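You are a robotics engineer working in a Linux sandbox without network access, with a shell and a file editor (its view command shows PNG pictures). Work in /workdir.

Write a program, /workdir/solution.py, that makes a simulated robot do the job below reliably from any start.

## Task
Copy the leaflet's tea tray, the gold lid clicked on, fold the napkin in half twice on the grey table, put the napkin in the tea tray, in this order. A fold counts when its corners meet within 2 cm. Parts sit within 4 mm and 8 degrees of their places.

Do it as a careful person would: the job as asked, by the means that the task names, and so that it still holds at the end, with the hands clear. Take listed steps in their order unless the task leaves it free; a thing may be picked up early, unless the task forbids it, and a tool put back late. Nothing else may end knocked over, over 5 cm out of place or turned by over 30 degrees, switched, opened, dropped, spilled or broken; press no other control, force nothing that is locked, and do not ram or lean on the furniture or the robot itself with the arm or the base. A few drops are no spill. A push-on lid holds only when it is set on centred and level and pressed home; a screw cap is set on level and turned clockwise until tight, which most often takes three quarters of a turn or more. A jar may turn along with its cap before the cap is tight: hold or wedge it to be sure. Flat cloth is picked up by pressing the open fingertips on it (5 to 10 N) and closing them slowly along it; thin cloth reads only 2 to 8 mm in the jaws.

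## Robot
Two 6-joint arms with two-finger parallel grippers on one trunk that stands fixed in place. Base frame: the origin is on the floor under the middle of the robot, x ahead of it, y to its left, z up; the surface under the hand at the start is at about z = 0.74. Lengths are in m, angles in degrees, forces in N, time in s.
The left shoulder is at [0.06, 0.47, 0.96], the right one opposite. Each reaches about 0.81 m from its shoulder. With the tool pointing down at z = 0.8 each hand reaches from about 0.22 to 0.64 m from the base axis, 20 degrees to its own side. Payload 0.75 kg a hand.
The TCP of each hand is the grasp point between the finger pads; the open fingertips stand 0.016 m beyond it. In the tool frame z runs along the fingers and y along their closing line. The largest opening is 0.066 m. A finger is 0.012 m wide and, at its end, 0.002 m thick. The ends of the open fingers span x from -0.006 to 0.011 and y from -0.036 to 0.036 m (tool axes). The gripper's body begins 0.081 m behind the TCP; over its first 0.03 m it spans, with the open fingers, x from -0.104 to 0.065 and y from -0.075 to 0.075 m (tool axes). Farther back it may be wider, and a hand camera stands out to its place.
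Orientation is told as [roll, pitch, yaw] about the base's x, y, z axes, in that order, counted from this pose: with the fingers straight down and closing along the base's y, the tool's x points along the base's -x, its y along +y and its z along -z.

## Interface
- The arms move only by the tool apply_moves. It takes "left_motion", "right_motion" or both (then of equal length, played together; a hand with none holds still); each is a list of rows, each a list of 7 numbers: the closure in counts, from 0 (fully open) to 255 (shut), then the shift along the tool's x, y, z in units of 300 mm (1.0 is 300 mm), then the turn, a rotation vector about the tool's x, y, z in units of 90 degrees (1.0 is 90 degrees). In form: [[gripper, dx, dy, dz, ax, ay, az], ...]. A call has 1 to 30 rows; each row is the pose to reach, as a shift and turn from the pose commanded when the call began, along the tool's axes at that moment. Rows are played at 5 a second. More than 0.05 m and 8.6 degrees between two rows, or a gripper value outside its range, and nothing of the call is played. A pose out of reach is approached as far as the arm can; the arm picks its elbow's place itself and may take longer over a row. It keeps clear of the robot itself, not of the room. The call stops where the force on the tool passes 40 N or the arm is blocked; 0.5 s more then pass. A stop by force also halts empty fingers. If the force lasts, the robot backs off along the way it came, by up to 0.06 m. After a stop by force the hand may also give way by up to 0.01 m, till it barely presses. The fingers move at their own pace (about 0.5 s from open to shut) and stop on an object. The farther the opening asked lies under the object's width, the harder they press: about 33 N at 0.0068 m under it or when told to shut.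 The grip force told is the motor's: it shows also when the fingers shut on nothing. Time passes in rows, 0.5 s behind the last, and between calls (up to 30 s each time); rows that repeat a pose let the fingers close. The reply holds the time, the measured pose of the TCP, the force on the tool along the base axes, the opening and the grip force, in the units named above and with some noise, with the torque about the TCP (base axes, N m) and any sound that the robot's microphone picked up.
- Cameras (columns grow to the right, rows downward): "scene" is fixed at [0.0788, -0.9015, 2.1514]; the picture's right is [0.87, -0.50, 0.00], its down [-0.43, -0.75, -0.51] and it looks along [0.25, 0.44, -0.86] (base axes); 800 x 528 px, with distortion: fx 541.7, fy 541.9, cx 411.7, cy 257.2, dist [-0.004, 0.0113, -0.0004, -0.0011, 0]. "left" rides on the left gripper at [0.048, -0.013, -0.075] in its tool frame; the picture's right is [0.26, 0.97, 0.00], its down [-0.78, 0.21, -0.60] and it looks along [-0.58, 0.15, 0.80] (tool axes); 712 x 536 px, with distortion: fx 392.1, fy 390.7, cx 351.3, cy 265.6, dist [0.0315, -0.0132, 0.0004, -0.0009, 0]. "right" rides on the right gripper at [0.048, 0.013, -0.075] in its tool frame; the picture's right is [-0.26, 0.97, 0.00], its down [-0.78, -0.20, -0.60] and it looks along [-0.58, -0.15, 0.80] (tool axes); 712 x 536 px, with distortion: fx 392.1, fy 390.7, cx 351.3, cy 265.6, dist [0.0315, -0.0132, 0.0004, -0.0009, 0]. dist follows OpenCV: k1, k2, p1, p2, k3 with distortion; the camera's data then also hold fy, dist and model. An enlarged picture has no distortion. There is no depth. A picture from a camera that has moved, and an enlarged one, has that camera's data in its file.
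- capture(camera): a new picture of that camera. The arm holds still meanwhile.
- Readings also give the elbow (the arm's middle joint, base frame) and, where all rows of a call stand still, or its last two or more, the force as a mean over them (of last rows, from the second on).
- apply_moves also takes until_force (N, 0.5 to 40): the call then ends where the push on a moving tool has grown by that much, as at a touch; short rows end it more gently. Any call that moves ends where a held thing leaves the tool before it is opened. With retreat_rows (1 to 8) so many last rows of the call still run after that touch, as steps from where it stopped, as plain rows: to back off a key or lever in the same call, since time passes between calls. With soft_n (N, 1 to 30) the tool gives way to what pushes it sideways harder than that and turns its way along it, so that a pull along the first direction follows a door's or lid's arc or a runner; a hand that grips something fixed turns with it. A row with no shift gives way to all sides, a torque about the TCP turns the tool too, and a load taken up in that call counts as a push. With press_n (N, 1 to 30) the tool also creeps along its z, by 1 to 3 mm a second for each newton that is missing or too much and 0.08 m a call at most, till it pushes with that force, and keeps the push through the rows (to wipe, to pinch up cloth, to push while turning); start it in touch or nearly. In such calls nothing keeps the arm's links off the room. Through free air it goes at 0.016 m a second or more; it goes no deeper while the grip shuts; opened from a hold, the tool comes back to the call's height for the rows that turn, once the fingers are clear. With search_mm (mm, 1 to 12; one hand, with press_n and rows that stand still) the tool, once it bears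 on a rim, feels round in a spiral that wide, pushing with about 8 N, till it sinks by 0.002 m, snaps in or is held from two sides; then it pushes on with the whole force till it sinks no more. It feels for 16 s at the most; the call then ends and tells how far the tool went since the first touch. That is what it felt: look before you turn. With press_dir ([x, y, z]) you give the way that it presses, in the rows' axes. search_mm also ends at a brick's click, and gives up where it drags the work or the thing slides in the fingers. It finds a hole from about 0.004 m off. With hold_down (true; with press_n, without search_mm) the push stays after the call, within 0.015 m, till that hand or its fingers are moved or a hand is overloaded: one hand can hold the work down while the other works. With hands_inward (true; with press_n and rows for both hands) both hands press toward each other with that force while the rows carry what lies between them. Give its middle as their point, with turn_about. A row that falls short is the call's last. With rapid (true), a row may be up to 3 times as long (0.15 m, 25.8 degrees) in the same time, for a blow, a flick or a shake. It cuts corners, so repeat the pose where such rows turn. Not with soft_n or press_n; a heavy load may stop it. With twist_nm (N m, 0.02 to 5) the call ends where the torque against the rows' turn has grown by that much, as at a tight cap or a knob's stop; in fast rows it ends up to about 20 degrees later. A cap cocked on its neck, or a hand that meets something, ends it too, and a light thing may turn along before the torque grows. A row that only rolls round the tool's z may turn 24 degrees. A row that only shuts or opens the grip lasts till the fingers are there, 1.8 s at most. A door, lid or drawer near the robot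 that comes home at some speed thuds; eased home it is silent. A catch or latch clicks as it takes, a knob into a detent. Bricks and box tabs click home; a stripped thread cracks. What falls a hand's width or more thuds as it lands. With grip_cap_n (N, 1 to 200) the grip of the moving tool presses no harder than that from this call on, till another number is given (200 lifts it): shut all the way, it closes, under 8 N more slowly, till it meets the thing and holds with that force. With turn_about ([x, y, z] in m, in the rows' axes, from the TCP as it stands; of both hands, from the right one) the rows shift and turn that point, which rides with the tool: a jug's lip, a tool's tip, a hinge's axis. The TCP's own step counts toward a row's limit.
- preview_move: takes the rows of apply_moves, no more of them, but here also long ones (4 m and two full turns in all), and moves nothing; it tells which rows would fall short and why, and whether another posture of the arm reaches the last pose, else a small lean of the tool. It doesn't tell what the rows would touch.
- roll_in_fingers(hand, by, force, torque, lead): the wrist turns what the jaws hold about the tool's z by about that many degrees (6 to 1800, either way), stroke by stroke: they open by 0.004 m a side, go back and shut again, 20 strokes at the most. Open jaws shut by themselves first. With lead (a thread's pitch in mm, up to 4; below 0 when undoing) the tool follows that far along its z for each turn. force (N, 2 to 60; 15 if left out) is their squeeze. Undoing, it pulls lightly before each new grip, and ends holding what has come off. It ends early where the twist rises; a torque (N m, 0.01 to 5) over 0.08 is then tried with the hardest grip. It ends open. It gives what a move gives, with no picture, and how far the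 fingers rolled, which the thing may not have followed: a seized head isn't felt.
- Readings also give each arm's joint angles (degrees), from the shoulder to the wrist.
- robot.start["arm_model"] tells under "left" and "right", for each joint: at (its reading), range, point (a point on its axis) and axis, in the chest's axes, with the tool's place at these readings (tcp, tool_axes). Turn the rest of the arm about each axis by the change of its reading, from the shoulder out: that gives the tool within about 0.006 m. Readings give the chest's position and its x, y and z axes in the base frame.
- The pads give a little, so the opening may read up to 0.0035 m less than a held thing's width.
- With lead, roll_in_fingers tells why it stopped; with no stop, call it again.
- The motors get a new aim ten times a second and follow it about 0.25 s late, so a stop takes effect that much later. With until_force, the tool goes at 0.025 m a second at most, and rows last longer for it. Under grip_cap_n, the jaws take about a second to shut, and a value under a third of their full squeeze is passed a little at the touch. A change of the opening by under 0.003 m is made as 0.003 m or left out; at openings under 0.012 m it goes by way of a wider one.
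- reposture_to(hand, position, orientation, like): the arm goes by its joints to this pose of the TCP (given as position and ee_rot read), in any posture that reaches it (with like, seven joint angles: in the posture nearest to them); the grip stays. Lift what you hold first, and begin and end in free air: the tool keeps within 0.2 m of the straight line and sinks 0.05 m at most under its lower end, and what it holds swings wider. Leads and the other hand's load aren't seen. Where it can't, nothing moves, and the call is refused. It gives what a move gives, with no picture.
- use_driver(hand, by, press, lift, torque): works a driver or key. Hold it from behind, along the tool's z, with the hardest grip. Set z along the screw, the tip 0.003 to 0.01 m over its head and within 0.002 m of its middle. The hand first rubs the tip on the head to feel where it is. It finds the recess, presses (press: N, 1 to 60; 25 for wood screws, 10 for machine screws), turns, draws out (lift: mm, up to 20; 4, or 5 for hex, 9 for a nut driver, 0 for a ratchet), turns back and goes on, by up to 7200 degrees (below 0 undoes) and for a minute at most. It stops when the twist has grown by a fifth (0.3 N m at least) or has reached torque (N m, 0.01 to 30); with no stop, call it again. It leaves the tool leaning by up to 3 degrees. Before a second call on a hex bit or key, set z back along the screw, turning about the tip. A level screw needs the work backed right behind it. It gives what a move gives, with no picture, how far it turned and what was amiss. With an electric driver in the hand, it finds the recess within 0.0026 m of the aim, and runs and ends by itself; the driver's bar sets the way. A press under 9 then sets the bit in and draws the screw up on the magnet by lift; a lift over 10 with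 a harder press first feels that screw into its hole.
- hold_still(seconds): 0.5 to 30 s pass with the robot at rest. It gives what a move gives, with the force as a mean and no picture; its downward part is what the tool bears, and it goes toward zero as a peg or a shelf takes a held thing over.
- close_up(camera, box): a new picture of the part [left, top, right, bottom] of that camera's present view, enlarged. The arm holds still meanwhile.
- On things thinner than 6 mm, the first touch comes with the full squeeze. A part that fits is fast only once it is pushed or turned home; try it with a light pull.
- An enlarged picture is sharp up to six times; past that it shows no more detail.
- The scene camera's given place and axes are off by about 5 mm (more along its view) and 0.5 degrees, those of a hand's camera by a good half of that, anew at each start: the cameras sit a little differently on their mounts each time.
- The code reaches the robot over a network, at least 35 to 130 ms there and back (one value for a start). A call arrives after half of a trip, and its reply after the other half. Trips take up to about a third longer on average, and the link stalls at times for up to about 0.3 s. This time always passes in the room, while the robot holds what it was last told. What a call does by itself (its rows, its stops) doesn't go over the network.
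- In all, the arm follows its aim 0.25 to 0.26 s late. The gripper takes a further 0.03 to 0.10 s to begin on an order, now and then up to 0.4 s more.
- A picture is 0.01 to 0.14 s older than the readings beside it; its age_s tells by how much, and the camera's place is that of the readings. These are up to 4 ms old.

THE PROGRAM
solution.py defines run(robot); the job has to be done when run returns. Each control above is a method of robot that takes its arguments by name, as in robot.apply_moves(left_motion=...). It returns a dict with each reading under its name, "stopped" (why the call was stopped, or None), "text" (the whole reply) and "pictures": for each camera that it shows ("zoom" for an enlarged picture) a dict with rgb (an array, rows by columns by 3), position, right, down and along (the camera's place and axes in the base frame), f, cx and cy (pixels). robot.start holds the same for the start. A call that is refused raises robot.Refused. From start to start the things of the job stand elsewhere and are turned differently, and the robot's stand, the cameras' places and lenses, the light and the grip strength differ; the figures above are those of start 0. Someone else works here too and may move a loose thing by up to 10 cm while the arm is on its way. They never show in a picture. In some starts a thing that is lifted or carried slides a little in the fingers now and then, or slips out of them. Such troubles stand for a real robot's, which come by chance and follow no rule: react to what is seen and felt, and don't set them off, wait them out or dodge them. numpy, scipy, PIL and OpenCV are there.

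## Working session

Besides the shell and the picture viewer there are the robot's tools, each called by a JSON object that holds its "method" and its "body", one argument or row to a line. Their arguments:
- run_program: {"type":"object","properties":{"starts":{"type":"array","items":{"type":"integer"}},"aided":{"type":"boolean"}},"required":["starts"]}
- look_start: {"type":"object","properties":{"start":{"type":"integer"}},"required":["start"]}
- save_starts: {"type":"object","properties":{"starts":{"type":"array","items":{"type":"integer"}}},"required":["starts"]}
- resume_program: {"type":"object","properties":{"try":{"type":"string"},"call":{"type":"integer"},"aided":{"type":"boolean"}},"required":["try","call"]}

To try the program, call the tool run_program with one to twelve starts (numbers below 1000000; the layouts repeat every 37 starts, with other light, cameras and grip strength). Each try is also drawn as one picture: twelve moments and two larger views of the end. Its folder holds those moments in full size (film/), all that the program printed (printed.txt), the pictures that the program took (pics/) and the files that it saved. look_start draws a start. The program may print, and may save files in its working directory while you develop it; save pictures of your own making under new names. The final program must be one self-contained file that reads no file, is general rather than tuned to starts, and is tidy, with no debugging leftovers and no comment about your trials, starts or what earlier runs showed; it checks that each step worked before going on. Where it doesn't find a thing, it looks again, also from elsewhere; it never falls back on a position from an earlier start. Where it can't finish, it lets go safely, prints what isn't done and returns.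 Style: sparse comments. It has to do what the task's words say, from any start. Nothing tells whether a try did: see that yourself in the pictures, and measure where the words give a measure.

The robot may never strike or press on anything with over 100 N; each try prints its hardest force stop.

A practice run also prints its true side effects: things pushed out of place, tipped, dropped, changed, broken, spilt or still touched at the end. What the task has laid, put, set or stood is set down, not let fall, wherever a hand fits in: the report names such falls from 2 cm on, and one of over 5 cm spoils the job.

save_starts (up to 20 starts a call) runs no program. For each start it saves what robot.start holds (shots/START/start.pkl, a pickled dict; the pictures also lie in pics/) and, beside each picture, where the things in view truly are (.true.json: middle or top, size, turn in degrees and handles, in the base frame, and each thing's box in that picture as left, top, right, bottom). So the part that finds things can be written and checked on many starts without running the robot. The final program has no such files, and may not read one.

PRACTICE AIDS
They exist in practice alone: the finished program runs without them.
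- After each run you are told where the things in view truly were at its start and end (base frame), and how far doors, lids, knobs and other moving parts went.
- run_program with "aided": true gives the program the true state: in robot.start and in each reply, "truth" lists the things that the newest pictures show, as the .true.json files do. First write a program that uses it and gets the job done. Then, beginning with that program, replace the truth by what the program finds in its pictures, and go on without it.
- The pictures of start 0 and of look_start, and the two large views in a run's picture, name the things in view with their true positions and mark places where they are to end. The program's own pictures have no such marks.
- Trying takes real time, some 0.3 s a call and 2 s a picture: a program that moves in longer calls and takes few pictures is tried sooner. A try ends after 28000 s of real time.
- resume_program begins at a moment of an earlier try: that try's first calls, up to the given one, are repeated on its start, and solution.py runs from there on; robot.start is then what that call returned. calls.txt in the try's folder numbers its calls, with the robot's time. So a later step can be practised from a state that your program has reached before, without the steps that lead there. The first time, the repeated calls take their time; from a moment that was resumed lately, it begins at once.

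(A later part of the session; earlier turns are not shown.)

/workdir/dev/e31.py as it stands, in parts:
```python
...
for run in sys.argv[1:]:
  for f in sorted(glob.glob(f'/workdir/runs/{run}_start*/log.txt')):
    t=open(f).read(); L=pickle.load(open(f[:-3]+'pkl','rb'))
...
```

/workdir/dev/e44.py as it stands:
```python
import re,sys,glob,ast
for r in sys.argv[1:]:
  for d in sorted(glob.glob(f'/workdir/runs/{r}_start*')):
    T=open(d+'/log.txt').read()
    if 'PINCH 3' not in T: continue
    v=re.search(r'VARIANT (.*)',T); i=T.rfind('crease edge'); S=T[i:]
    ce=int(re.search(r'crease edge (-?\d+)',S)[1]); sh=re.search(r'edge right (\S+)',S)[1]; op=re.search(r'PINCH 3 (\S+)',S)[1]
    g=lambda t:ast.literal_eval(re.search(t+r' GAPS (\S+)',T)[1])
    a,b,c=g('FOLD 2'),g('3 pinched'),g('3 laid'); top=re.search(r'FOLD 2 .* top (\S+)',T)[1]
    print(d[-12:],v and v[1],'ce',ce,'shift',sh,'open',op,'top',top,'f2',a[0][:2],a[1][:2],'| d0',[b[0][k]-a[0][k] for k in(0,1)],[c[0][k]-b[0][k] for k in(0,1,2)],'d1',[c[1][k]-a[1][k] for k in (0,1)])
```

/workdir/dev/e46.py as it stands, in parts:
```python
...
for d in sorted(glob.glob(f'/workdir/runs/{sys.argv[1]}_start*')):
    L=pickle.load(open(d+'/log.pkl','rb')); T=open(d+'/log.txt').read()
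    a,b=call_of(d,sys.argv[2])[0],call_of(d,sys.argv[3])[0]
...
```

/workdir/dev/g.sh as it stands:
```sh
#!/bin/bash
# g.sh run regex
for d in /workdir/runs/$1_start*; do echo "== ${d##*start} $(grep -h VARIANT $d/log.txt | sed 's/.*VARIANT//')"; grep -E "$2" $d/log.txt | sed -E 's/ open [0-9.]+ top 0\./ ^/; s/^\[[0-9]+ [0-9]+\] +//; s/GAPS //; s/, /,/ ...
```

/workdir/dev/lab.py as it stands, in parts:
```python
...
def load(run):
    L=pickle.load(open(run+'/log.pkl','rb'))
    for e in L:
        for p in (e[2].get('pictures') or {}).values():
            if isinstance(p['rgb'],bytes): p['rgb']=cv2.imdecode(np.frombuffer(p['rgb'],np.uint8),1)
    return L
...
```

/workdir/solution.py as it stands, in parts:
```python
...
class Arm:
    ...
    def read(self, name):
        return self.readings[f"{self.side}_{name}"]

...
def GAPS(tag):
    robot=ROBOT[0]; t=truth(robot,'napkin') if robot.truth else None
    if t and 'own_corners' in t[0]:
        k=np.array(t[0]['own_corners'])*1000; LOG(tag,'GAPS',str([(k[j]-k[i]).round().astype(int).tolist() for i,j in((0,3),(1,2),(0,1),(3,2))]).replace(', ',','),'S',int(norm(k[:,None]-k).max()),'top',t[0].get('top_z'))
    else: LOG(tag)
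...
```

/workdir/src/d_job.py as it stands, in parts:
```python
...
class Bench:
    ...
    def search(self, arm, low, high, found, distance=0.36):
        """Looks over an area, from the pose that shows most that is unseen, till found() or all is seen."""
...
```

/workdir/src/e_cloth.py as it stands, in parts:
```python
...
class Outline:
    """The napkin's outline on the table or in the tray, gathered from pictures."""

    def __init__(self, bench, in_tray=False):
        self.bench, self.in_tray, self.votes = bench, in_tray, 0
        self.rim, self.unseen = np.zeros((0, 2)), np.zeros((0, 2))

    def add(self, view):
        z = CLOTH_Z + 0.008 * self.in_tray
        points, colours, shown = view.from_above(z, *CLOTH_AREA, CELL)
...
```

View /workdir/dev/n111.jpg

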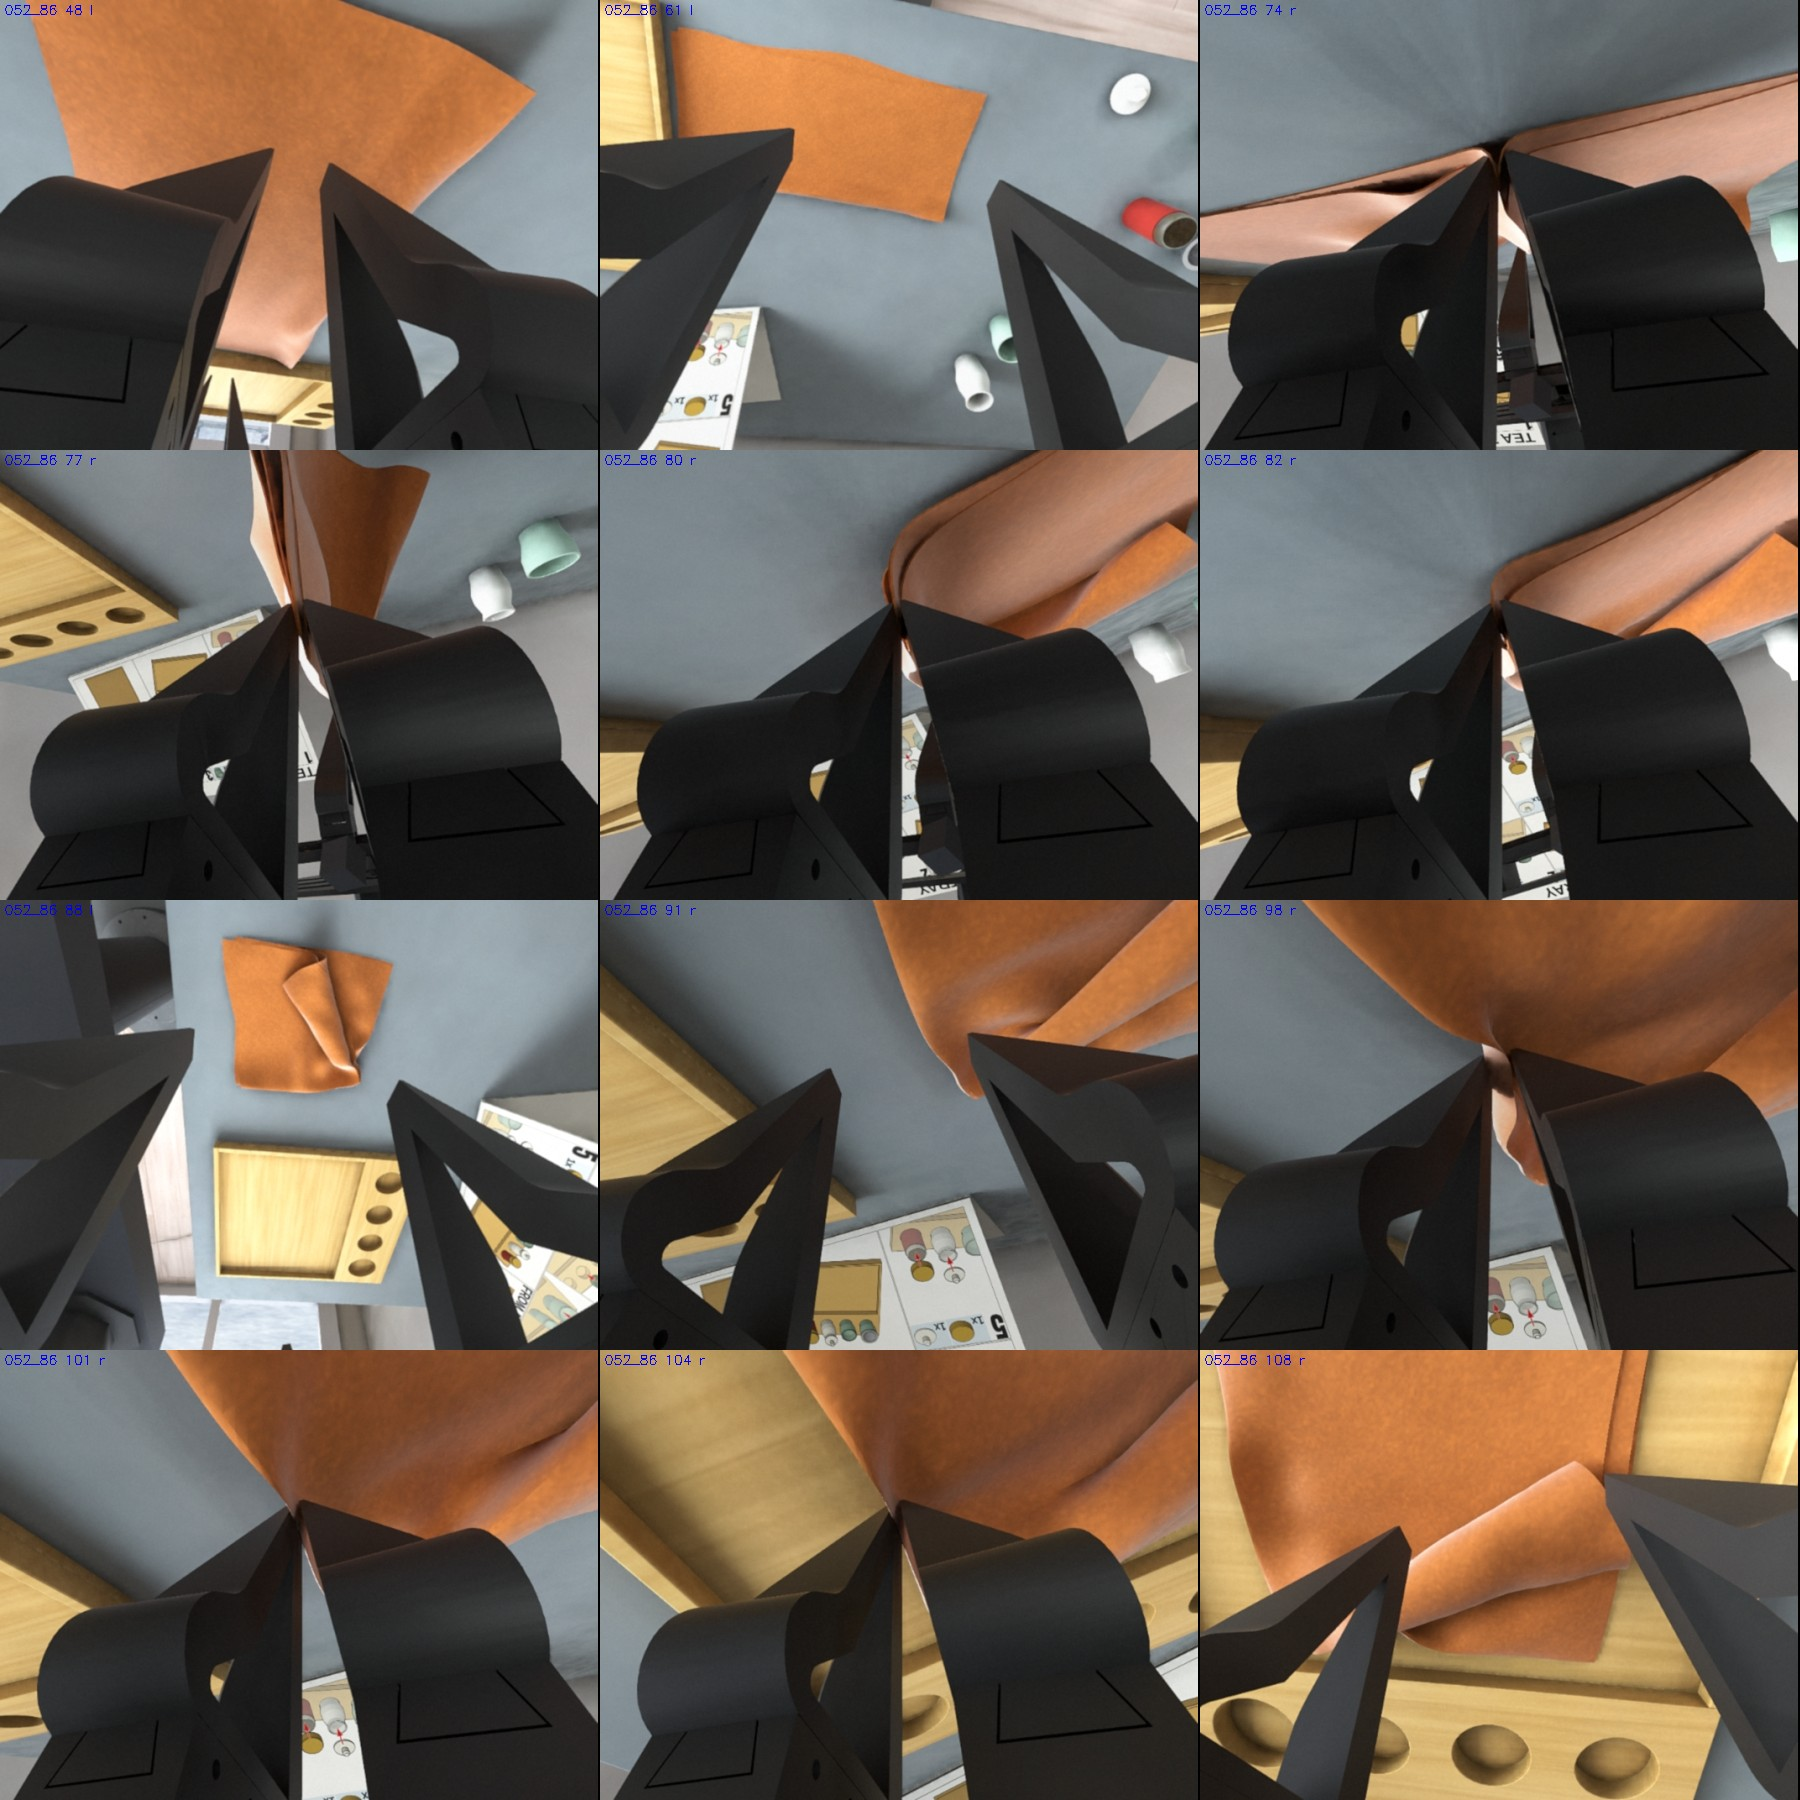

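```bash
cd /workdir; cat > dev/sq.py <<'E'
import sys,pickle,glob,re,cv2,numpy as np
# sq.py out tag RUN...: last picture before each first log line with the tag, cropped about the orange
out,tag=sys.argv[1:3]; ims=[]; w=250
for run in sys.argv[3:]:
  for d in sorted(glob.glob(f'/workdir/runs/{run}_start*'),key=lambda s:int(s.split('start')[-1])):
    ls=[l for l in open(d+'/log.txt') if re.search(tag,l)]
    if not ls: continue
    l=ls[-1]; n=int(l[1:].split()[0]); L=pickle.load(open(d+'/log.pkl','rb'))
    pics=[x for name,kw,x,_ in L if name=='capture' and x.get('n',0)<=n]
    im=cv2.imdecode(np.frombuffer(list(pics[-1]['pictures'].values())[0]['rgb'],np.uint8),1)[:,:,::-1].copy()
    f=im.astype(float)+5; m=((np.log(f[...,2]/f[...,1])>.35)&(np.log(f[...,2]/f[...,0])>.6)&(f[...,2]>60)).astype(np.uint8)
    c=max(cv2.findContours(m,cv2.RETR_EXTERNAL,cv2.CHAIN_APPROX_NONE)[0],key=cv2.contourArea); x,y,a,b=cv2.boundingRect(c); h=max(a,b)//2+14
    t=cv2.resize(cv2.getRectSubPix(im,(2*h,2*h),(x+a/2,y+b/2)),(w,w),interpolation=cv2.INTER_AREA)
    S=re.search(r' S (\d+)',l); cv2.putText(t,'%s %s S%s'%(run,d.split('start')[-1],S.group(1) if S else ''),(3,14),0,.5,(255,255,255),1); ims.append(t)
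cols=min(len(ims),6)
while len(ims)%cols: ims.append(np.zeros_like(ims[0]))
cv2.imwrite(out,np.vstack([np.hstack(ims[i:i+cols]) for i in range(0,len(ims),cols)]),[1,88])
E
python dev/sq.py dev/n112.jpg "FOLD 2" 050 051 052
```

```text
(no output)
```

View /workdir/dev/n112.jpg

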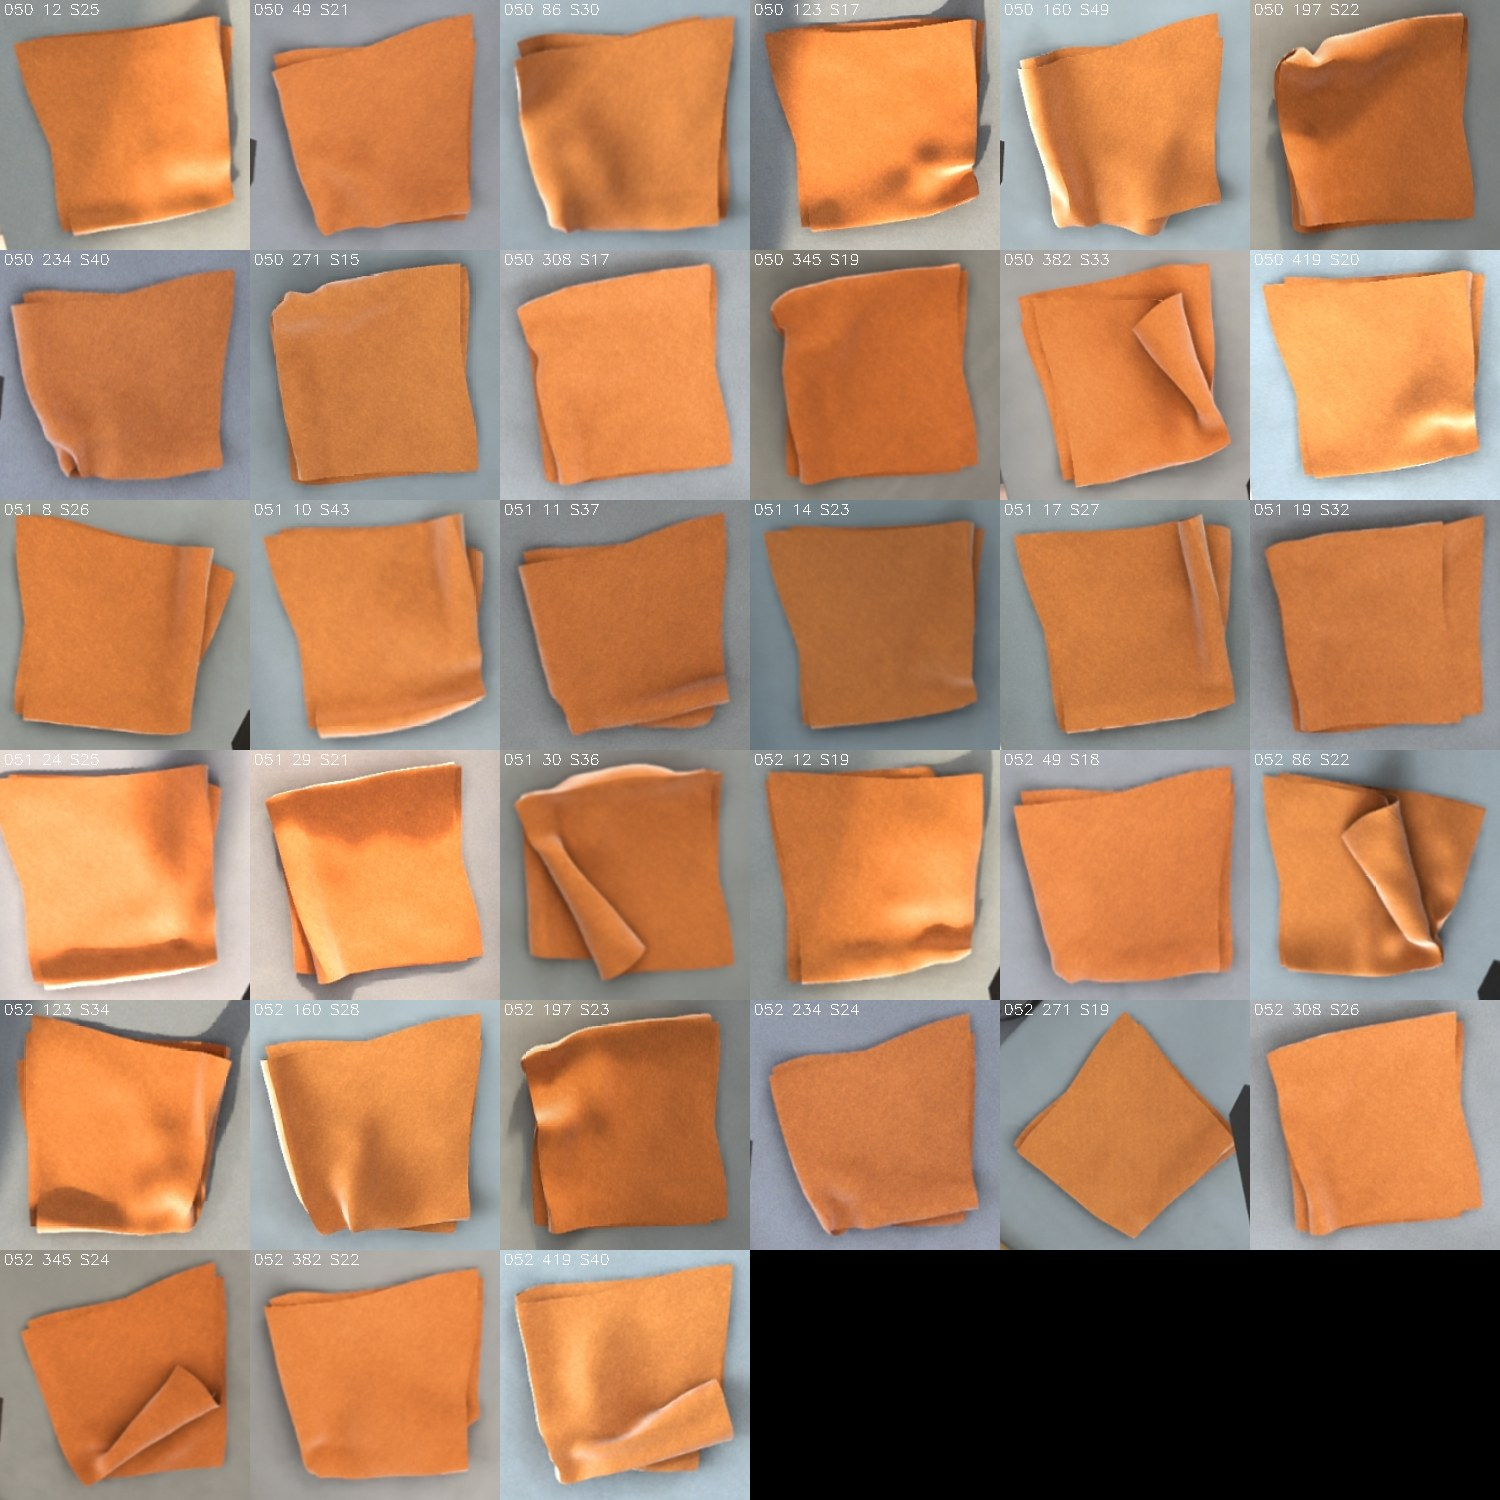

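```bash
cd /workdir; ls runs | sed 's/_start.*//' | uniq -c | awk '{printf "%s:%s ",$2,$1}'; echo; for r in $(ls runs | sed 's/_start.*//' | uniq | tail -n 32); do d=$(ls -d runs/${r}_start* | head -1); echo "-- $r"; tail -n 12 $d/solution.py | grep -E "V\.update|VARIANT|V\[" | cut -c1-230 | head -2; done
```

```text
002:1 004:1 005:1 006:2 007:2 008:2 009:8 010:4 011:3 012:4 013:4 014:4 016:7 017:8 018:8 019:8 020:8 021:8 022:10 023:8 024:8 025:10 026:10 027:10 028:10 029:10 030:10 031:10 032:10 033:10 034:10 035:10 037:12 038:12 039:12 040:12 041:12 042:12 043:12 044:12 045:12 046:12 047:12 048:4 049:4 050:12 051:12 052:12 
-- 020
-- 021
-- 022
-- 023
-- 024
-- 025
-- 026
-- 027
-- 028
-- 029
-- 030
-- 031
    V.update(op=[.034,.039,.045][k%3],e=.002,F=7,**[dict(rel=.066,sweep=0),dict(rel=.02,sweep=.025)][k//3%2]); LOG('VARIANT',V)
-- 032
    V.update(op=[.044,.047][k%2],e=.0015,F=7,tilt=[0,20,20][k%3],**[dict(rel=.066,sweep=0),dict(rel=.02,sweep=.03)][k//2%2]); LOG('VARIANT',V)
-- 033
    leans=N.pinch_strip(k,o,V['lean'],V['inset']); leans[L]=min(leans[L],30)
    tries=[(-1,10),(1,10),(-1,30)] if V['last']=='toward' else [(-1,30),(-1,10),(1,10)]
-- 034
    V.update(F=7,slack=.006,press=k%2,deep=[.003,.007][k//2%2],**[dict(e=.0015,op=.045),dict(e=.005,op=.054),dict(e=.002,op=.062)][k%3]); LOG('VARIANT',V)
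-- 035
    V.update(lift=lifts[k%5],op=[.045,.038][k//5],s=.04,hd=0,lean=[26,33][k//5],tilt=[15,8][k//5],deep=[.012,.01,.006,.014,.002][k%5]); LOG('VARIANT',V)
-- 037
    V.update(t1=t1/1000,spin=spin,lean=lean,inset=inset/1000,t2=.001,dl=0); LOG('VARIANT',V)
-- 038
    V.update(s=s/1000,lean=lean,inset=inset/1000,t2=t2/1000,tilt1=tilt1/1000,mode=mode,extra=extra/1000); LOG('VARIANT',V)
-- 039
    V.update(li=li/1000,ll=ll,end=end/1000,ext=ext/1000,h=h/1000,t2=t2/1000); LOG('VARIANT',list(V.values())); V.update(tilt1=0,mode='low',extra=.006); V['in']=.003
-- 040
    V.update(zip(('in','t2','depth','extra','off'),np.array(row[:5])/1000)); V.update(rolls=row[5],tilt1=0,ll=18,end=.01,ext=0,h=.016); LOG('VARIANT',row)
-- 041
-- 042
    V.update(mode=row[0],more=row[2]/1000,lift=row[3]/1000,dl=.003,dr=.001,F=9,H=.03,rolls=(0,10),tilt1=0,ll=18,end=.01,ext=0,h=.016,t2=.0015,depth=.03,extra=.003,off=0); V['in']=row[1]/1000; LOG('VARIANT',row)
-- 043
    V.update(li=.016,dl=.002,dr=.001,F=9,H=.033,rolls=(5,15),tilt1=0,end=.02,h=.016,t2=row[1]/1000,rt=row[2],stand=row[3]/1000,Fa=row[4],depth=.03,extra=.003); V['in']=row[0]/1000; LOG('VARIANT',row)
-- 044
    V.update(li=.016,dl=.002,dr=.001,F=9,H=.033,tilt1=0,end=.38,yc=.065,h=.016,lt=row[0],rt=row[1],t2=row[2]/1000,stand=row[3]/1000,ell=row[4]/1000,extra=.003); V['in']=.011; LOG('VARIANT',row)
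-- 045
    V.update(li=.016,dl=.002,dr=.002,F=9,H=.033,tilt1=0,end=.36,yc=.065,h=.016,lt=10,rt=row[3]*.75,t2=-.001,stand=.024,ell=.075,extra=.003,rubR=row[0]/1000,rubL=row[1]/1000,oh=row[2]/1000); V['in']=.012; LOG('VARIANT',row)
-- 046
-- 047
-- 048
V=dict(li=.016,dl=.006,dr=.001,F=9,H=.033,lt=10,rt=10,stand=.016,gap=.038,wx=.086,push=.014); V['in']=.0085
-- 049
        GOLD_LID.grasp=g/1000; V.update(rise=rise/1000,gapz=gap/1000)
-- 050
V=dict(li=.016,dl=.006,dr=.001,F=9,H=.033,lt=10,rt=10,stand=.016,gap=.038,wx=.086,push=.014); V['in']=.0085
    V.update(dl=dl/1000,stand=stand/1000,wx=wx/1000,force_undo=undo); V['in']=ins/1000; LOG('VARIANT',(dl,ins,stand,wx,undo))
-- 051
V=dict(li=.016,dl=.008,dr=.001,F=9,H=.033,lt=10,rt=10,stand=.016,gap=.038,wx=.086,push=.014); V['in']=.0075
-- 052
V=dict(li=.016,dl=.008,dr=.001,F=9,H=.033,lt=10,rt=10,stand=.018,gap=.02,wx=.086,push=.014,s=.01,sx=.08,sy=.025,drag=0,keep=0); V['in']=.0075
    V.update(dl=.006,s=s/1000,rt=rt,drag=drag/1000,stand=stand/1000,no_undo=1); V['in']=ins/1000; LOG('VARIANT',v)
```

```bash
cd /workdir; d=runs/038_start12; grep -nE "V\['s'\]|V\['t1'\]|V\['tilt1'\]" $d/solution.py | cut -c1-220; for r in 037 038; do dev/g.sh $r "FOLD 1" 100 | paste - - | cut -c1-200; done; grep -lE "V\['(d1|off1|bias|mid)'\]" runs/*/solution.py | sed 's/_start.*//' | uniq
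```

```text
1697:            up = {arm: max(V['tilt1'] * arm.outward, 0) * min(height / 0.15, 1) for arm in self.arms}
1756:        self.stroke(R, -V['s'] * along); R.look(); GAPS('s stroked'); LOG('   L moved', ((L.tips() - t0) * 1000).round(1), ((L.tips()[:2] - poses[L][0]) * 1000).round(1))
== 12  {'t1': 0.003, 'spin': 180, 'lean': 15, 'inset': 0.01, 't2': 0.001, 'dl': 0}	FOLD 1 [[5,-7,0],[9,-7,0],[-9,-343,0],[-5,-343,0]] ^756
== 123  {'t1': 0.003, 'spin': 180, 'lean': 28, 'inset': 0.04, 't2': 0.001, 'dl': 0}	FOLD 1 [[8,-7,0],[6,-7,0],[-18,-343,0],[-20,-343,0]] ^756
== 160  {'t1': 0.003, 'spin': 0, 'lean': 33, 'inset': 0.0075, 't2': 0.001, 'dl': 0}	FOLD 1 [[5,-8,0],[6,-7,0],[-10,-344,0],[-9,-343,0]] ^755
== 197  {'t1': 0.003, 'spin': 0, 'lean': 36, 'inset': 0.016, 't2': 0.001, 'dl': 0}	FOLD 1 [[5,-8,0],[7,-8,0],[-4,-344,0],[-2,-344,0]] ^755
== 234  {'t1': 0.0, 'spin': 180, 'lean': 15, 'inset': 0.008, 't2': 0.001, 'dl': 0}	FOLD 1 [[7,-7,0],[4,-7,0],[-19,-343,0],[-22,-343,0]] ^754
== 271  {'t1': 0.0, 'spin': 180, 'lean': 17, 'inset': 0.016, 't2': 0.001, 'dl': 0}	FOLD 1 [[3,-8,-1],[4,-7,-1],[-10,-344,0],[-9,-343,0]] ^755
== 308  {'t1': 0.0, 'spin': 180, 'lean': 22, 'inset': 0.026, 't2': 0.001, 'dl': 0}	FOLD 1 [[3,-7,-1],[5,-8,0],[-16,-343,-1],[-14,-344,0]] ^755
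== 345  {'t1': 0.0, 'spin': 180, 'lean': 28, 'inset': 0.04, 't2': 0.001, 'dl': 0}	FOLD 1 [[1,-8,-1],[6,-9,-1],[-9,-343,0],[-4,-344,0]] ^755
== 382  {'t1': 0.0, 'spin': 0, 'lean': 33, 'inset': 0.0075, 't2': 0.001, 'dl': 0}	FOLD 1 [[4,-8,0],[5,-8,0],[-17,-344,0],[-16,-344,0]] ^754
== 419  {'t1': 0.0015, 'spin': 180, 'lean': 22, 'inset': 0.012, 't2': 0.001, 'dl': 0}	FOLD 1 [[39,8,0],[4,8,-1],[12,-343,1],[-23,-343,0]] ^757
== 49  {'t1': 0.003, 'spin': 180, 'lean': 17, 'inset': 0.018, 't2': 0.001, 'dl': 0}	FOLD 1 [[5,-7,0],[6,-7,0],[-6,-344,0],[-5,-344,0]] ^755
== 86  {'t1': 0.003, 'spin': 180, 'lean': 22, 'inset': 0.028, 't2': 0.001, 'dl': 0}	FOLD 1 [[5,-7,0],[5,-7,0],[-9,-344,0],[-9,-344,0]] ^756
== 12  {'s': 0.008, 'lean': 33, 'inset': 0.01, 't2': 0.001, 'tilt1': 0.0, 'mode': 'low', 'extra': 0.006}	FOLD 1 [[5,-6,0],[5,-7,0],[-11,-343,0],[-11,-344,0]] ^755
== 123  {'s': 0.011, 'lean': 33, 'inset': 0.01, 't2': 0.001, 'tilt1': 0.0, 'mode': 'low', 'extra': 0.006}	FOLD 1 [[4,-7,-1],[7,-7,0],[-11,-343,-1],[-8,-343,0]] ^755
== 160  {'s': 0.011, 'lean': 33, 'inset': 0.01, 't2': 0.004, 'tilt1': 0.0, 'mode': 'hang', 'extra': 0.004}	FOLD 1 [[5,-9,-1],[8,-8,0],[-3,-344,-1],[0,-343,0]] ^756
== 197  {'s': 0.008, 'lean': 40, 'inset': 0.0075, 't2': 0.001, 'tilt1': 0.0, 'mode': 'low', 'extra': 0.009}	FOLD 1 [[3,-7,-1],[6,-8,0],[-11,-343,-1],[-8,-344,0]] ^755
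== 234  {'s': 0.008, 'lean': 40, 'inset': 0.0075, 't2': 0.004, 'tilt1': 0.0, 'mode': 'hang', 'extra': 0.006}	FOLD 1 [[5,-7,0],[6,-7,0],[-9,-344,0],[-8,-344,0]] ^754
== 271  {'s': 0.0, 'lean': 40, 'inset': 0.0075, 't2': 0.001, 'tilt1': 0.0, 'mode': 'low', 'extra': 0.006}	FOLD 1 [[7,-6,0],[5,-6,0],[-17,-343,0],[-19,-343,0]] ^755
== 308  {'s': 0.0, 'lean': 40, 'inset': 0.0075, 't2': 0.004, 'tilt1': 0.0, 'mode': 'hang', 'extra': 0.006}	FOLD 1 [[4,-7,0],[4,-7,0],[-8,-343,0],[-8,-343,0]] ^755
== 345  {'s': 0.008, 'lean': 33, 'inset': 0.013, 't2': 0.001, 'tilt1': 0.0, 'mode': 'low', 'extra': 0.004}	FOLD 1 [[4,-7,0],[6,-8,0],[-12,-343,0],[-10,-344,0]] ^754
== 382  {'s': 0.0, 'lean': 33, 'inset': 0.01, 't2': 0.004, 'tilt1': 0.02, 'mode': 'hang', 'extra': 0.006}	FOLD 1 [[43,-15,0],[7,-9,0],[-37,-330,0],[-73,-324,0]] ^77
== 419  {'s': 0.0, 'lean': 33, 'inset': 0.01, 't2': 0.004, 'tilt1': -0.02, 'mode': 'low', 'extra': 0.006}	FOLD 1 [[4,-8,-1],[3,-5,0],[20,-342,2],[19,-339,3]] ^758
== 49  {'s': 0.008, 'lean': 33, 'inset': 0.01, 't2': 0.001, 'tilt1': 0.0, 'mode': 'hang', 'extra': 0.002}	FOLD 1 [[3,-8,-1],[7,-9,0],[-10,-343,-1],[-6,-344,0]] ^755
== 86  {'s': 0.008, 'lean': 33, 'inset': 0.01, 't2': 0.004, 'tilt1': 0.0, 'mode': 'hang', 'extra': 0.006}	FOLD 1 [[4,-7,0],[3,-6,0],[-13,-344,0],[-14,-343,0]] ^756
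```

```bash
cd /workdir; python dev/e44.py 050; python dev/e44.py 051; python dev/e44.py 047 2>/dev/null | head -14; python dev/sq.py dev/n113.jpg "IN TRAY" 050 051
```

```text
/050_start12 (2, 8.5, 16, 86, 0) ce 28 shift -5.8 open 0.0052 top 0.759 f2 [16, 1] [6, 24] | d0 [0, 1] [-2, 3, 0] d1 [-1, -9]
050_start123 (6, 7, 12, 86, 0) ce 29 shift -5.4 open 0.0022 top 0.772 f2 [17, 1] [3, 13] | d0 [0, 4] [1, 12, -9] d1 [-3, -9]
050_start160 (2, 7, 12, 60, 1) ce 29 shift -1.8 open 0.0104 top 0.766 f2 [19, 4] [-1, 7] | d0 [0, 1] [-6, 0, -17] d1 [2, -4]
050_start197 (10, 7, 12, 86, 0) ce 28 shift -1.8 open 0.0077 top 0.776 f2 [16, -2] [12, 16] | d0 [0, 2] [1, 5, 2] d1 [-6, -3]
050_start234 (6, 8.5, 12, 60, 1) ce 35 shift -1.8 open 0.011 top 0.77 f2 [17, -1] [5, 27] | d0 [0, 2] [8, 19, 0] d1 [3, -1]
050_start271 (10, 8.5, 16, 60, 0) ce 30 shift -2.6 open 0.0081 top 0.774 f2 [15, -1] [8, 7] | d0 [2, 9] [1, -3, 1] d1 [0, 1]
050_start308 (6, 7, 16, 86, 0) ce 24 shift -3.4 open 0.0058 top 0.765 f2 [15, 0] [4, 13] | d0 [4, 9] [1, 4, 0] d1 [1, -7]
050_start345 (2, 8.5, 12, 86, 0) ce 26 shift -1.4 open 0.006 top 0.769 f2 [19, 4] [5, 18] | d0 [2, 9] [12, 12, 0] d1 [1, 0]
050_start382 (10, 7, 16, 60, 0) ce 28 shift -5.0 open 0.0118 top 0.775 f2 [10, 4] [3, 19] | d0 [0, 0] [5, 6, 0] d1 [-2, 0]
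050_start419 (6, 8.5, 12, 86, 0) ce 27 shift -3.0 open 0.0027 top 0.768 f2 [20, 4] [6, 13] | d0 [0, 4] [-1, -1, 0] d1 [-2, -13]
/050_start49 (6, 8.5, 16, 60, 0) ce 25 shift -0.2 open 0.0088 top 0.765 f2 [20, 2] [6, 18] | d0 [1, 6] [5, 8, 1] d1 [-1, -5]
/050_start86 (10, 8.5, 16, 86, 0) ce 27 shift -0.2 open 0.0105 top 0.767 f2 [14, 0] [9, 20] | d0 [0, 3] [3, 9, 1] d1 [-3, -1]
/051_start10 None ce 29 shift -0.2 open 0.01 top 0.774 f2 [14, 4] [-5, 32] | d0 [1, 3] [17, 36, 1] d1 [1, 1]
/051_start11 None ce 20 shift 1.4 open 0.0076 top 0.777 f2 [12, 1] [-5, 23] | d0 [1, 0] [7, 7, 0] d1 [6, -7]
/051_start14 None ce 25 shift -1.0 open 0.0027 top 0.768 f2 [23, 2] [7, 14] | d0 [-1, 3] [15, 28, 1] d1 [-2, -5]
/051_start17 None ce 23 shift -1.4 open 0.003 top 0.78 f2 [12, -1] [-6, 15] | d0 [1, 2] [8, 14, 2] d1 [1, -5]
/051_start19 None ce 18 shift -1.4 open 0.0027 top 0.766 f2 [-18, -5] [-30, 12] | d0 [6, 6] [4, 4, 0] d1 [-2, -8]
/051_start24 None ce 21 shift -0.6 open 0.003 top 0.765 f2 [15, 2] [10, 22] | d0 [0, 2] [0, -2, 1] d1 [3, -4]
/051_start29 None ce 20 shift -1.8 open 0.0062 top 0.77 f2 [16, 3] [5, 9] | d0 [2, 6] [0, 25, -14] d1 [-1, -5]
/051_start30 None ce 20 shift 0.6 open 0.0064 top 0.771 f2 [11, 1] [11, 23] | d0 [2, 5] [-1, 8, 0] d1 [-3, -6]
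s/051_start8 None ce 20 shift -0.6 open 0.0073 top 0.771 f2 [13, 2] [5, 20] | d0 [0, 6] [1, 20, -18] d1 [-4, -2]
```

View /workdir/dev/n113.jpg

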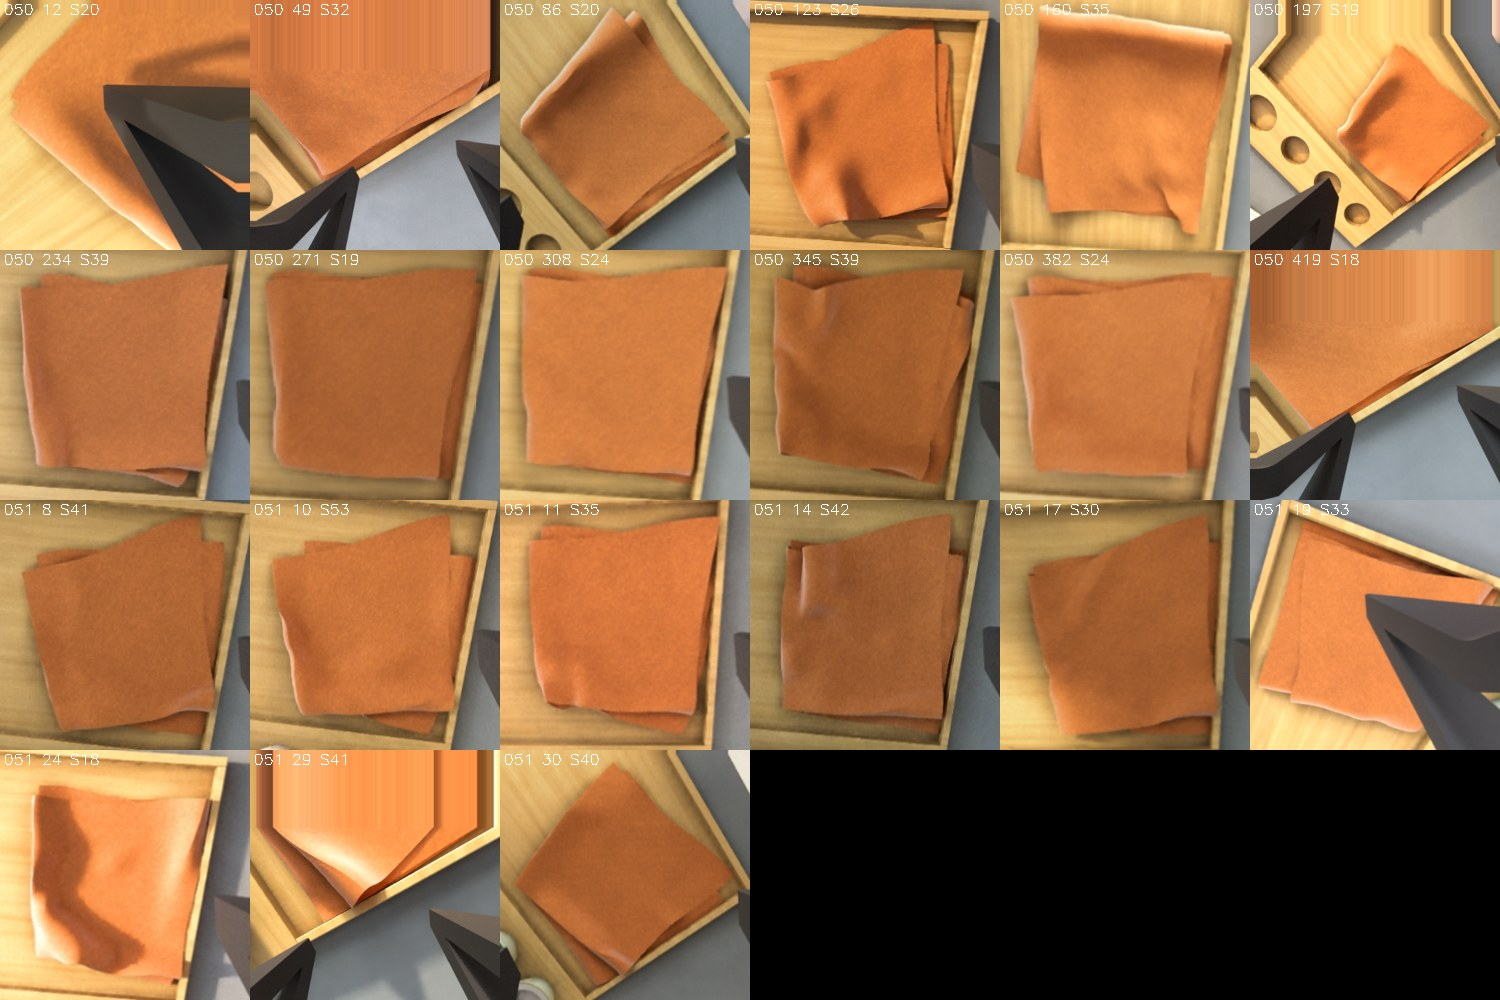

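```bash
cd /workdir; cat > dev/e47.py <<'E'
import glob,re,sys,numpy as np,pickle
rows=[]
for run in sys.argv[1:]:
  for d in sorted(glob.glob(f'/workdir/runs/{run}_start*')):
    T=open(d+'/log.txt').read(); src=open(d+'/solution.py').read()
    if T.count('FOLD 1')!=1 or 'FOLD 2' not in T: continue
    var=re.search(r'VARIANT (.*)',T); var=eval(var.group(1)) if var else None
    dl={'050':lambda:var[0],'051':lambda:8,'052':lambda:6}.get(run,lambda:float(re.search(r'DL ([-\d.]+)',T).group(1)))()
    G=lambda tag:np.array(eval(re.search(tag+r' GAPS (\[\[.*?\]\])',T).group(1)))
    pr=eval(re.search(r'pressed (\[\[.*\]\])',T).group(1)); n=re.search(r'notch \[.*?\] (\[.*?\]) (\[\[.*\]\])',T); op,po=eval(n.group(1)),eval(n.group(2))
    size=[float(x) for x in re.search(r'strip \[(.*?)\]',T).group(1).split()]; sk=float(re.search(r'skew (\S+)',T).group(1))
    f1,f2=G('FOLD 1'),G('FOLD 2')
    rows.append((run,d.split('start')[-1],dl,pr[0][1],po[0][1],pr[1][1],po[1][1],op[0]*1e3,op[1]*1e3,size[1],sk,f2[3][0],f2[3][1],f2[2][0],f2[2][1],f2[0][0]-f1[0][0],f2[0][1],f2[1][0]-f1[1][0],f2[1][1],f1[0][0],f1[1][0]))
rows.sort(key=lambda r:r[2]+r[4])
print('run start dl Lpress Lshut Rpress Rshut Lop Rop len skew | hx hy ox oy | d30x-m d30y d21x-m d21y m m')
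for r in rows: print(r[0],r[1].rjust(4),' '.join('%5.1f'%x for x in r[2:11]),'|',' '.join('%3d'%x for x in r[11:15]),'|',' '.join('%3d'%x for x in r[15:]))
A=np.array([r[2:] for r in rows],float); h=A[:,9]
for cols in ([0],[0,1],[0,2],[0,2,7],[0,2,7,8],[0,1,2,3,4,7,8]):
    X=np.c_[np.ones(len(A)),A[:,cols]-A[:,cols].mean(0)]; c=np.linalg.lstsq(X,h,rcond=None)[0]; print(cols,c.round(2),'res',np.sqrt(((h-X@c)**2).sum()/(len(h)-len(c))).round(1))
E
python dev/e47.py 050 051 052
```

```text
run start dl Lpress Lshut Rpress Rshut Lop Rop len skew | hx hy ox oy | d30x-m d30y d21x-m d21y m m
050  345   2.0  -0.4  -2.3   2.5   2.7   6.4   3.9 353.0  -6.3 |  -1   1  13 -13 |  12   4  -2  18   7   7
050   12   2.0  -0.6  -1.2   3.0   2.4   5.5   5.5 354.0  -8.0 |   3   1  13 -22 |  14   1   2  24   2   4
050  308   6.0  -2.1  -4.0   1.0   1.5   5.4   7.9 349.0  -4.6 |   2   1  13 -12 |   8   0  -2  13   7   6
052  419   6.0  -2.1  -4.0   4.9   3.6   4.8   2.2 348.0  -5.1 |  16 -10  37 -16 |  -3  -2 -21   4   7   4
052  345   6.0  -1.0  -3.5   2.5   4.0   7.0   6.7 349.0  -4.2 |  12   0  18  -7 |   5   4  -4  11   5   8
050  419   6.0  -1.0  -3.0   4.2   2.8   6.4   4.6 348.0  -5.0 |   0  -4  14 -13 |  18   4   0  13   2   6
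052  308   6.0  -2.6  -2.9   2.7   1.8   5.0   5.0 349.0  -7.3 |   3   1  13 -12 |  18   7   5  20   4   7
052  123   6.0  -1.4  -2.4   2.1   1.7   7.7   5.7 350.0  -6.7 |  10   2 -11 -33 |  -9 -12  12  23   5   5
052  271   6.0  -1.7  -2.4   3.8   3.0   7.8   4.8 348.0  -5.7 |   1  -4  13 -12 |  16   3   2  11   2   4
050  123   6.0  -0.2  -1.8   2.9   3.0   4.6   2.7 350.0  -5.0 |  -4   0  10 -12 |  13   1  -3  13   4   6
052  160   6.0  -1.5  -1.6   2.4   2.5   6.8   2.2 352.0  -6.9 |   3  -1  17 -23 |  13   1  -4  23   5   8
050   49   6.0  -1.6  -1.4   1.6   0.8   6.8   2.6 355.0  -7.2 |  -1  -1  13 -17 |  15   2   1  18   5   5
051   24   8.0  -2.3  -3.4   2.6   2.7   1.9   2.2 352.0  -7.3 |   7  -3  12 -23 |  11   2   6  22   4   4
052  197   6.0  -0.6  -1.1   4.1   2.2   8.1   4.3 351.0  -7.0 |   3   1  11 -19 |  13   2   1  22   3   7
052   86   6.0  -0.8  -1.1   2.4   3.1   6.5   4.4 351.0  -6.0 |  10  -2  20  -6 |   9   4  -3   8   3   5
052   49   6.0  -0.8  -0.6   3.5   3.1   3.1   2.6 350.0  -5.7 |  -5   0   2  -8 |  13   3   6  11   4   4
051    8   8.0  -0.5  -2.5   2.7   1.6   4.9   5.1 351.0  -5.9 |  12   1  20 -17 |   9   2   3  20   4   2
052  234   6.0  -0.4  -0.4   2.5   1.3   6.7   5.3 348.0  -4.0 |   8   0  21 -13 |   9   4  -3  17   6   5
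051   19   8.0   0.1  -2.1   1.3   0.8   4.2   4.9 346.0  -5.7 |  -4  -1   8 -18 | -24  -5   3  12   6 -33
052   12   6.0  -0.1  -0.1   4.5   3.0   5.5   2.0 349.0  -5.0 | -12   1  11 -16 |   5  -7 -23  10   4   9
052  382   6.0  -0.5   0.1   3.6   1.6   7.6   4.5 351.0  -4.7 | -15   1   9 -11 |  15   2  -6  14   7   4
051   29   8.0  -1.9  -1.8   3.6   3.0   4.8   4.6 355.0  -6.4 |   5  -5  16 -11 |  12   3   0   9   4   5
051   11   8.0  -1.6  -1.7   3.1   3.0   1.8   4.3 351.0  -6.3 |  13   0  30 -22 |   4   1 -10  23   8   5
050   86  10.0  -1.0  -3.0   3.3   1.6   2.7   2.4 356.0  -7.9 |  -9  -5  -4 -25 |  10   0   1  20   4   8
051   17   8.0  -0.1  -0.9   2.7   3.0   3.8   4.2 352.0  -7.3 |   4  -1  22 -17 |   9  -1 -15  15   3   9
050  271  10.0  -1.0  -2.6   2.5   2.6   5.0   3.9 349.0  -5.8 |  -2  -3   5 -11 |   9  -1   4   7   6   4
051   30   8.0  -1.7  -0.5   2.9   4.9   7.2   8.4 352.0  -6.3 |  20  -8  20 -30 |   8   1   8  23   3   3
051   14   8.0   0.1  -0.1   0.2  -2.1   7.8   5.7 349.0  -4.2 |  -3  -2  13 -14 |  14   2   0  14   9   7
051   10   8.0  -2.0   0.1   2.7   0.6   6.0   2.4 349.0  -6.0 |  11  -3  30 -31 |   9   4 -10  32   5   5
050  382  10.0  -1.2  -1.6   2.4   1.3   6.7   6.7 354.0  -6.2 | -23  -2 -16 -17 |   5   4  -3  19   5   6
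050  197  10.0   0.3  -0.4   2.9   2.3   3.1   4.7 353.0  -7.3 |  -3  -1   1 -19 |  13  -2   5  16   3   7
[0] [ 1.97 -0.7 ] res 9.3
[0, 1] [ 1.97 -0.72 -4.62] res 8.7
[0, 2] [ 1.97 -0.65 -1.62] res 9.3
[0, 2, 7] [ 1.97 -0.58 -1.49 -0.58] res 9.3
[0, 2, 7, 8] [ 1.97 -0.61 -1.28 -1.22 -2.06] res 9.3
[0, 1, 2, 3, 4, 7, 8] [ 1.97 -0.43 -4.29  0.96 -3.27  3.79 -1.37 -1.48] res 8.3
```

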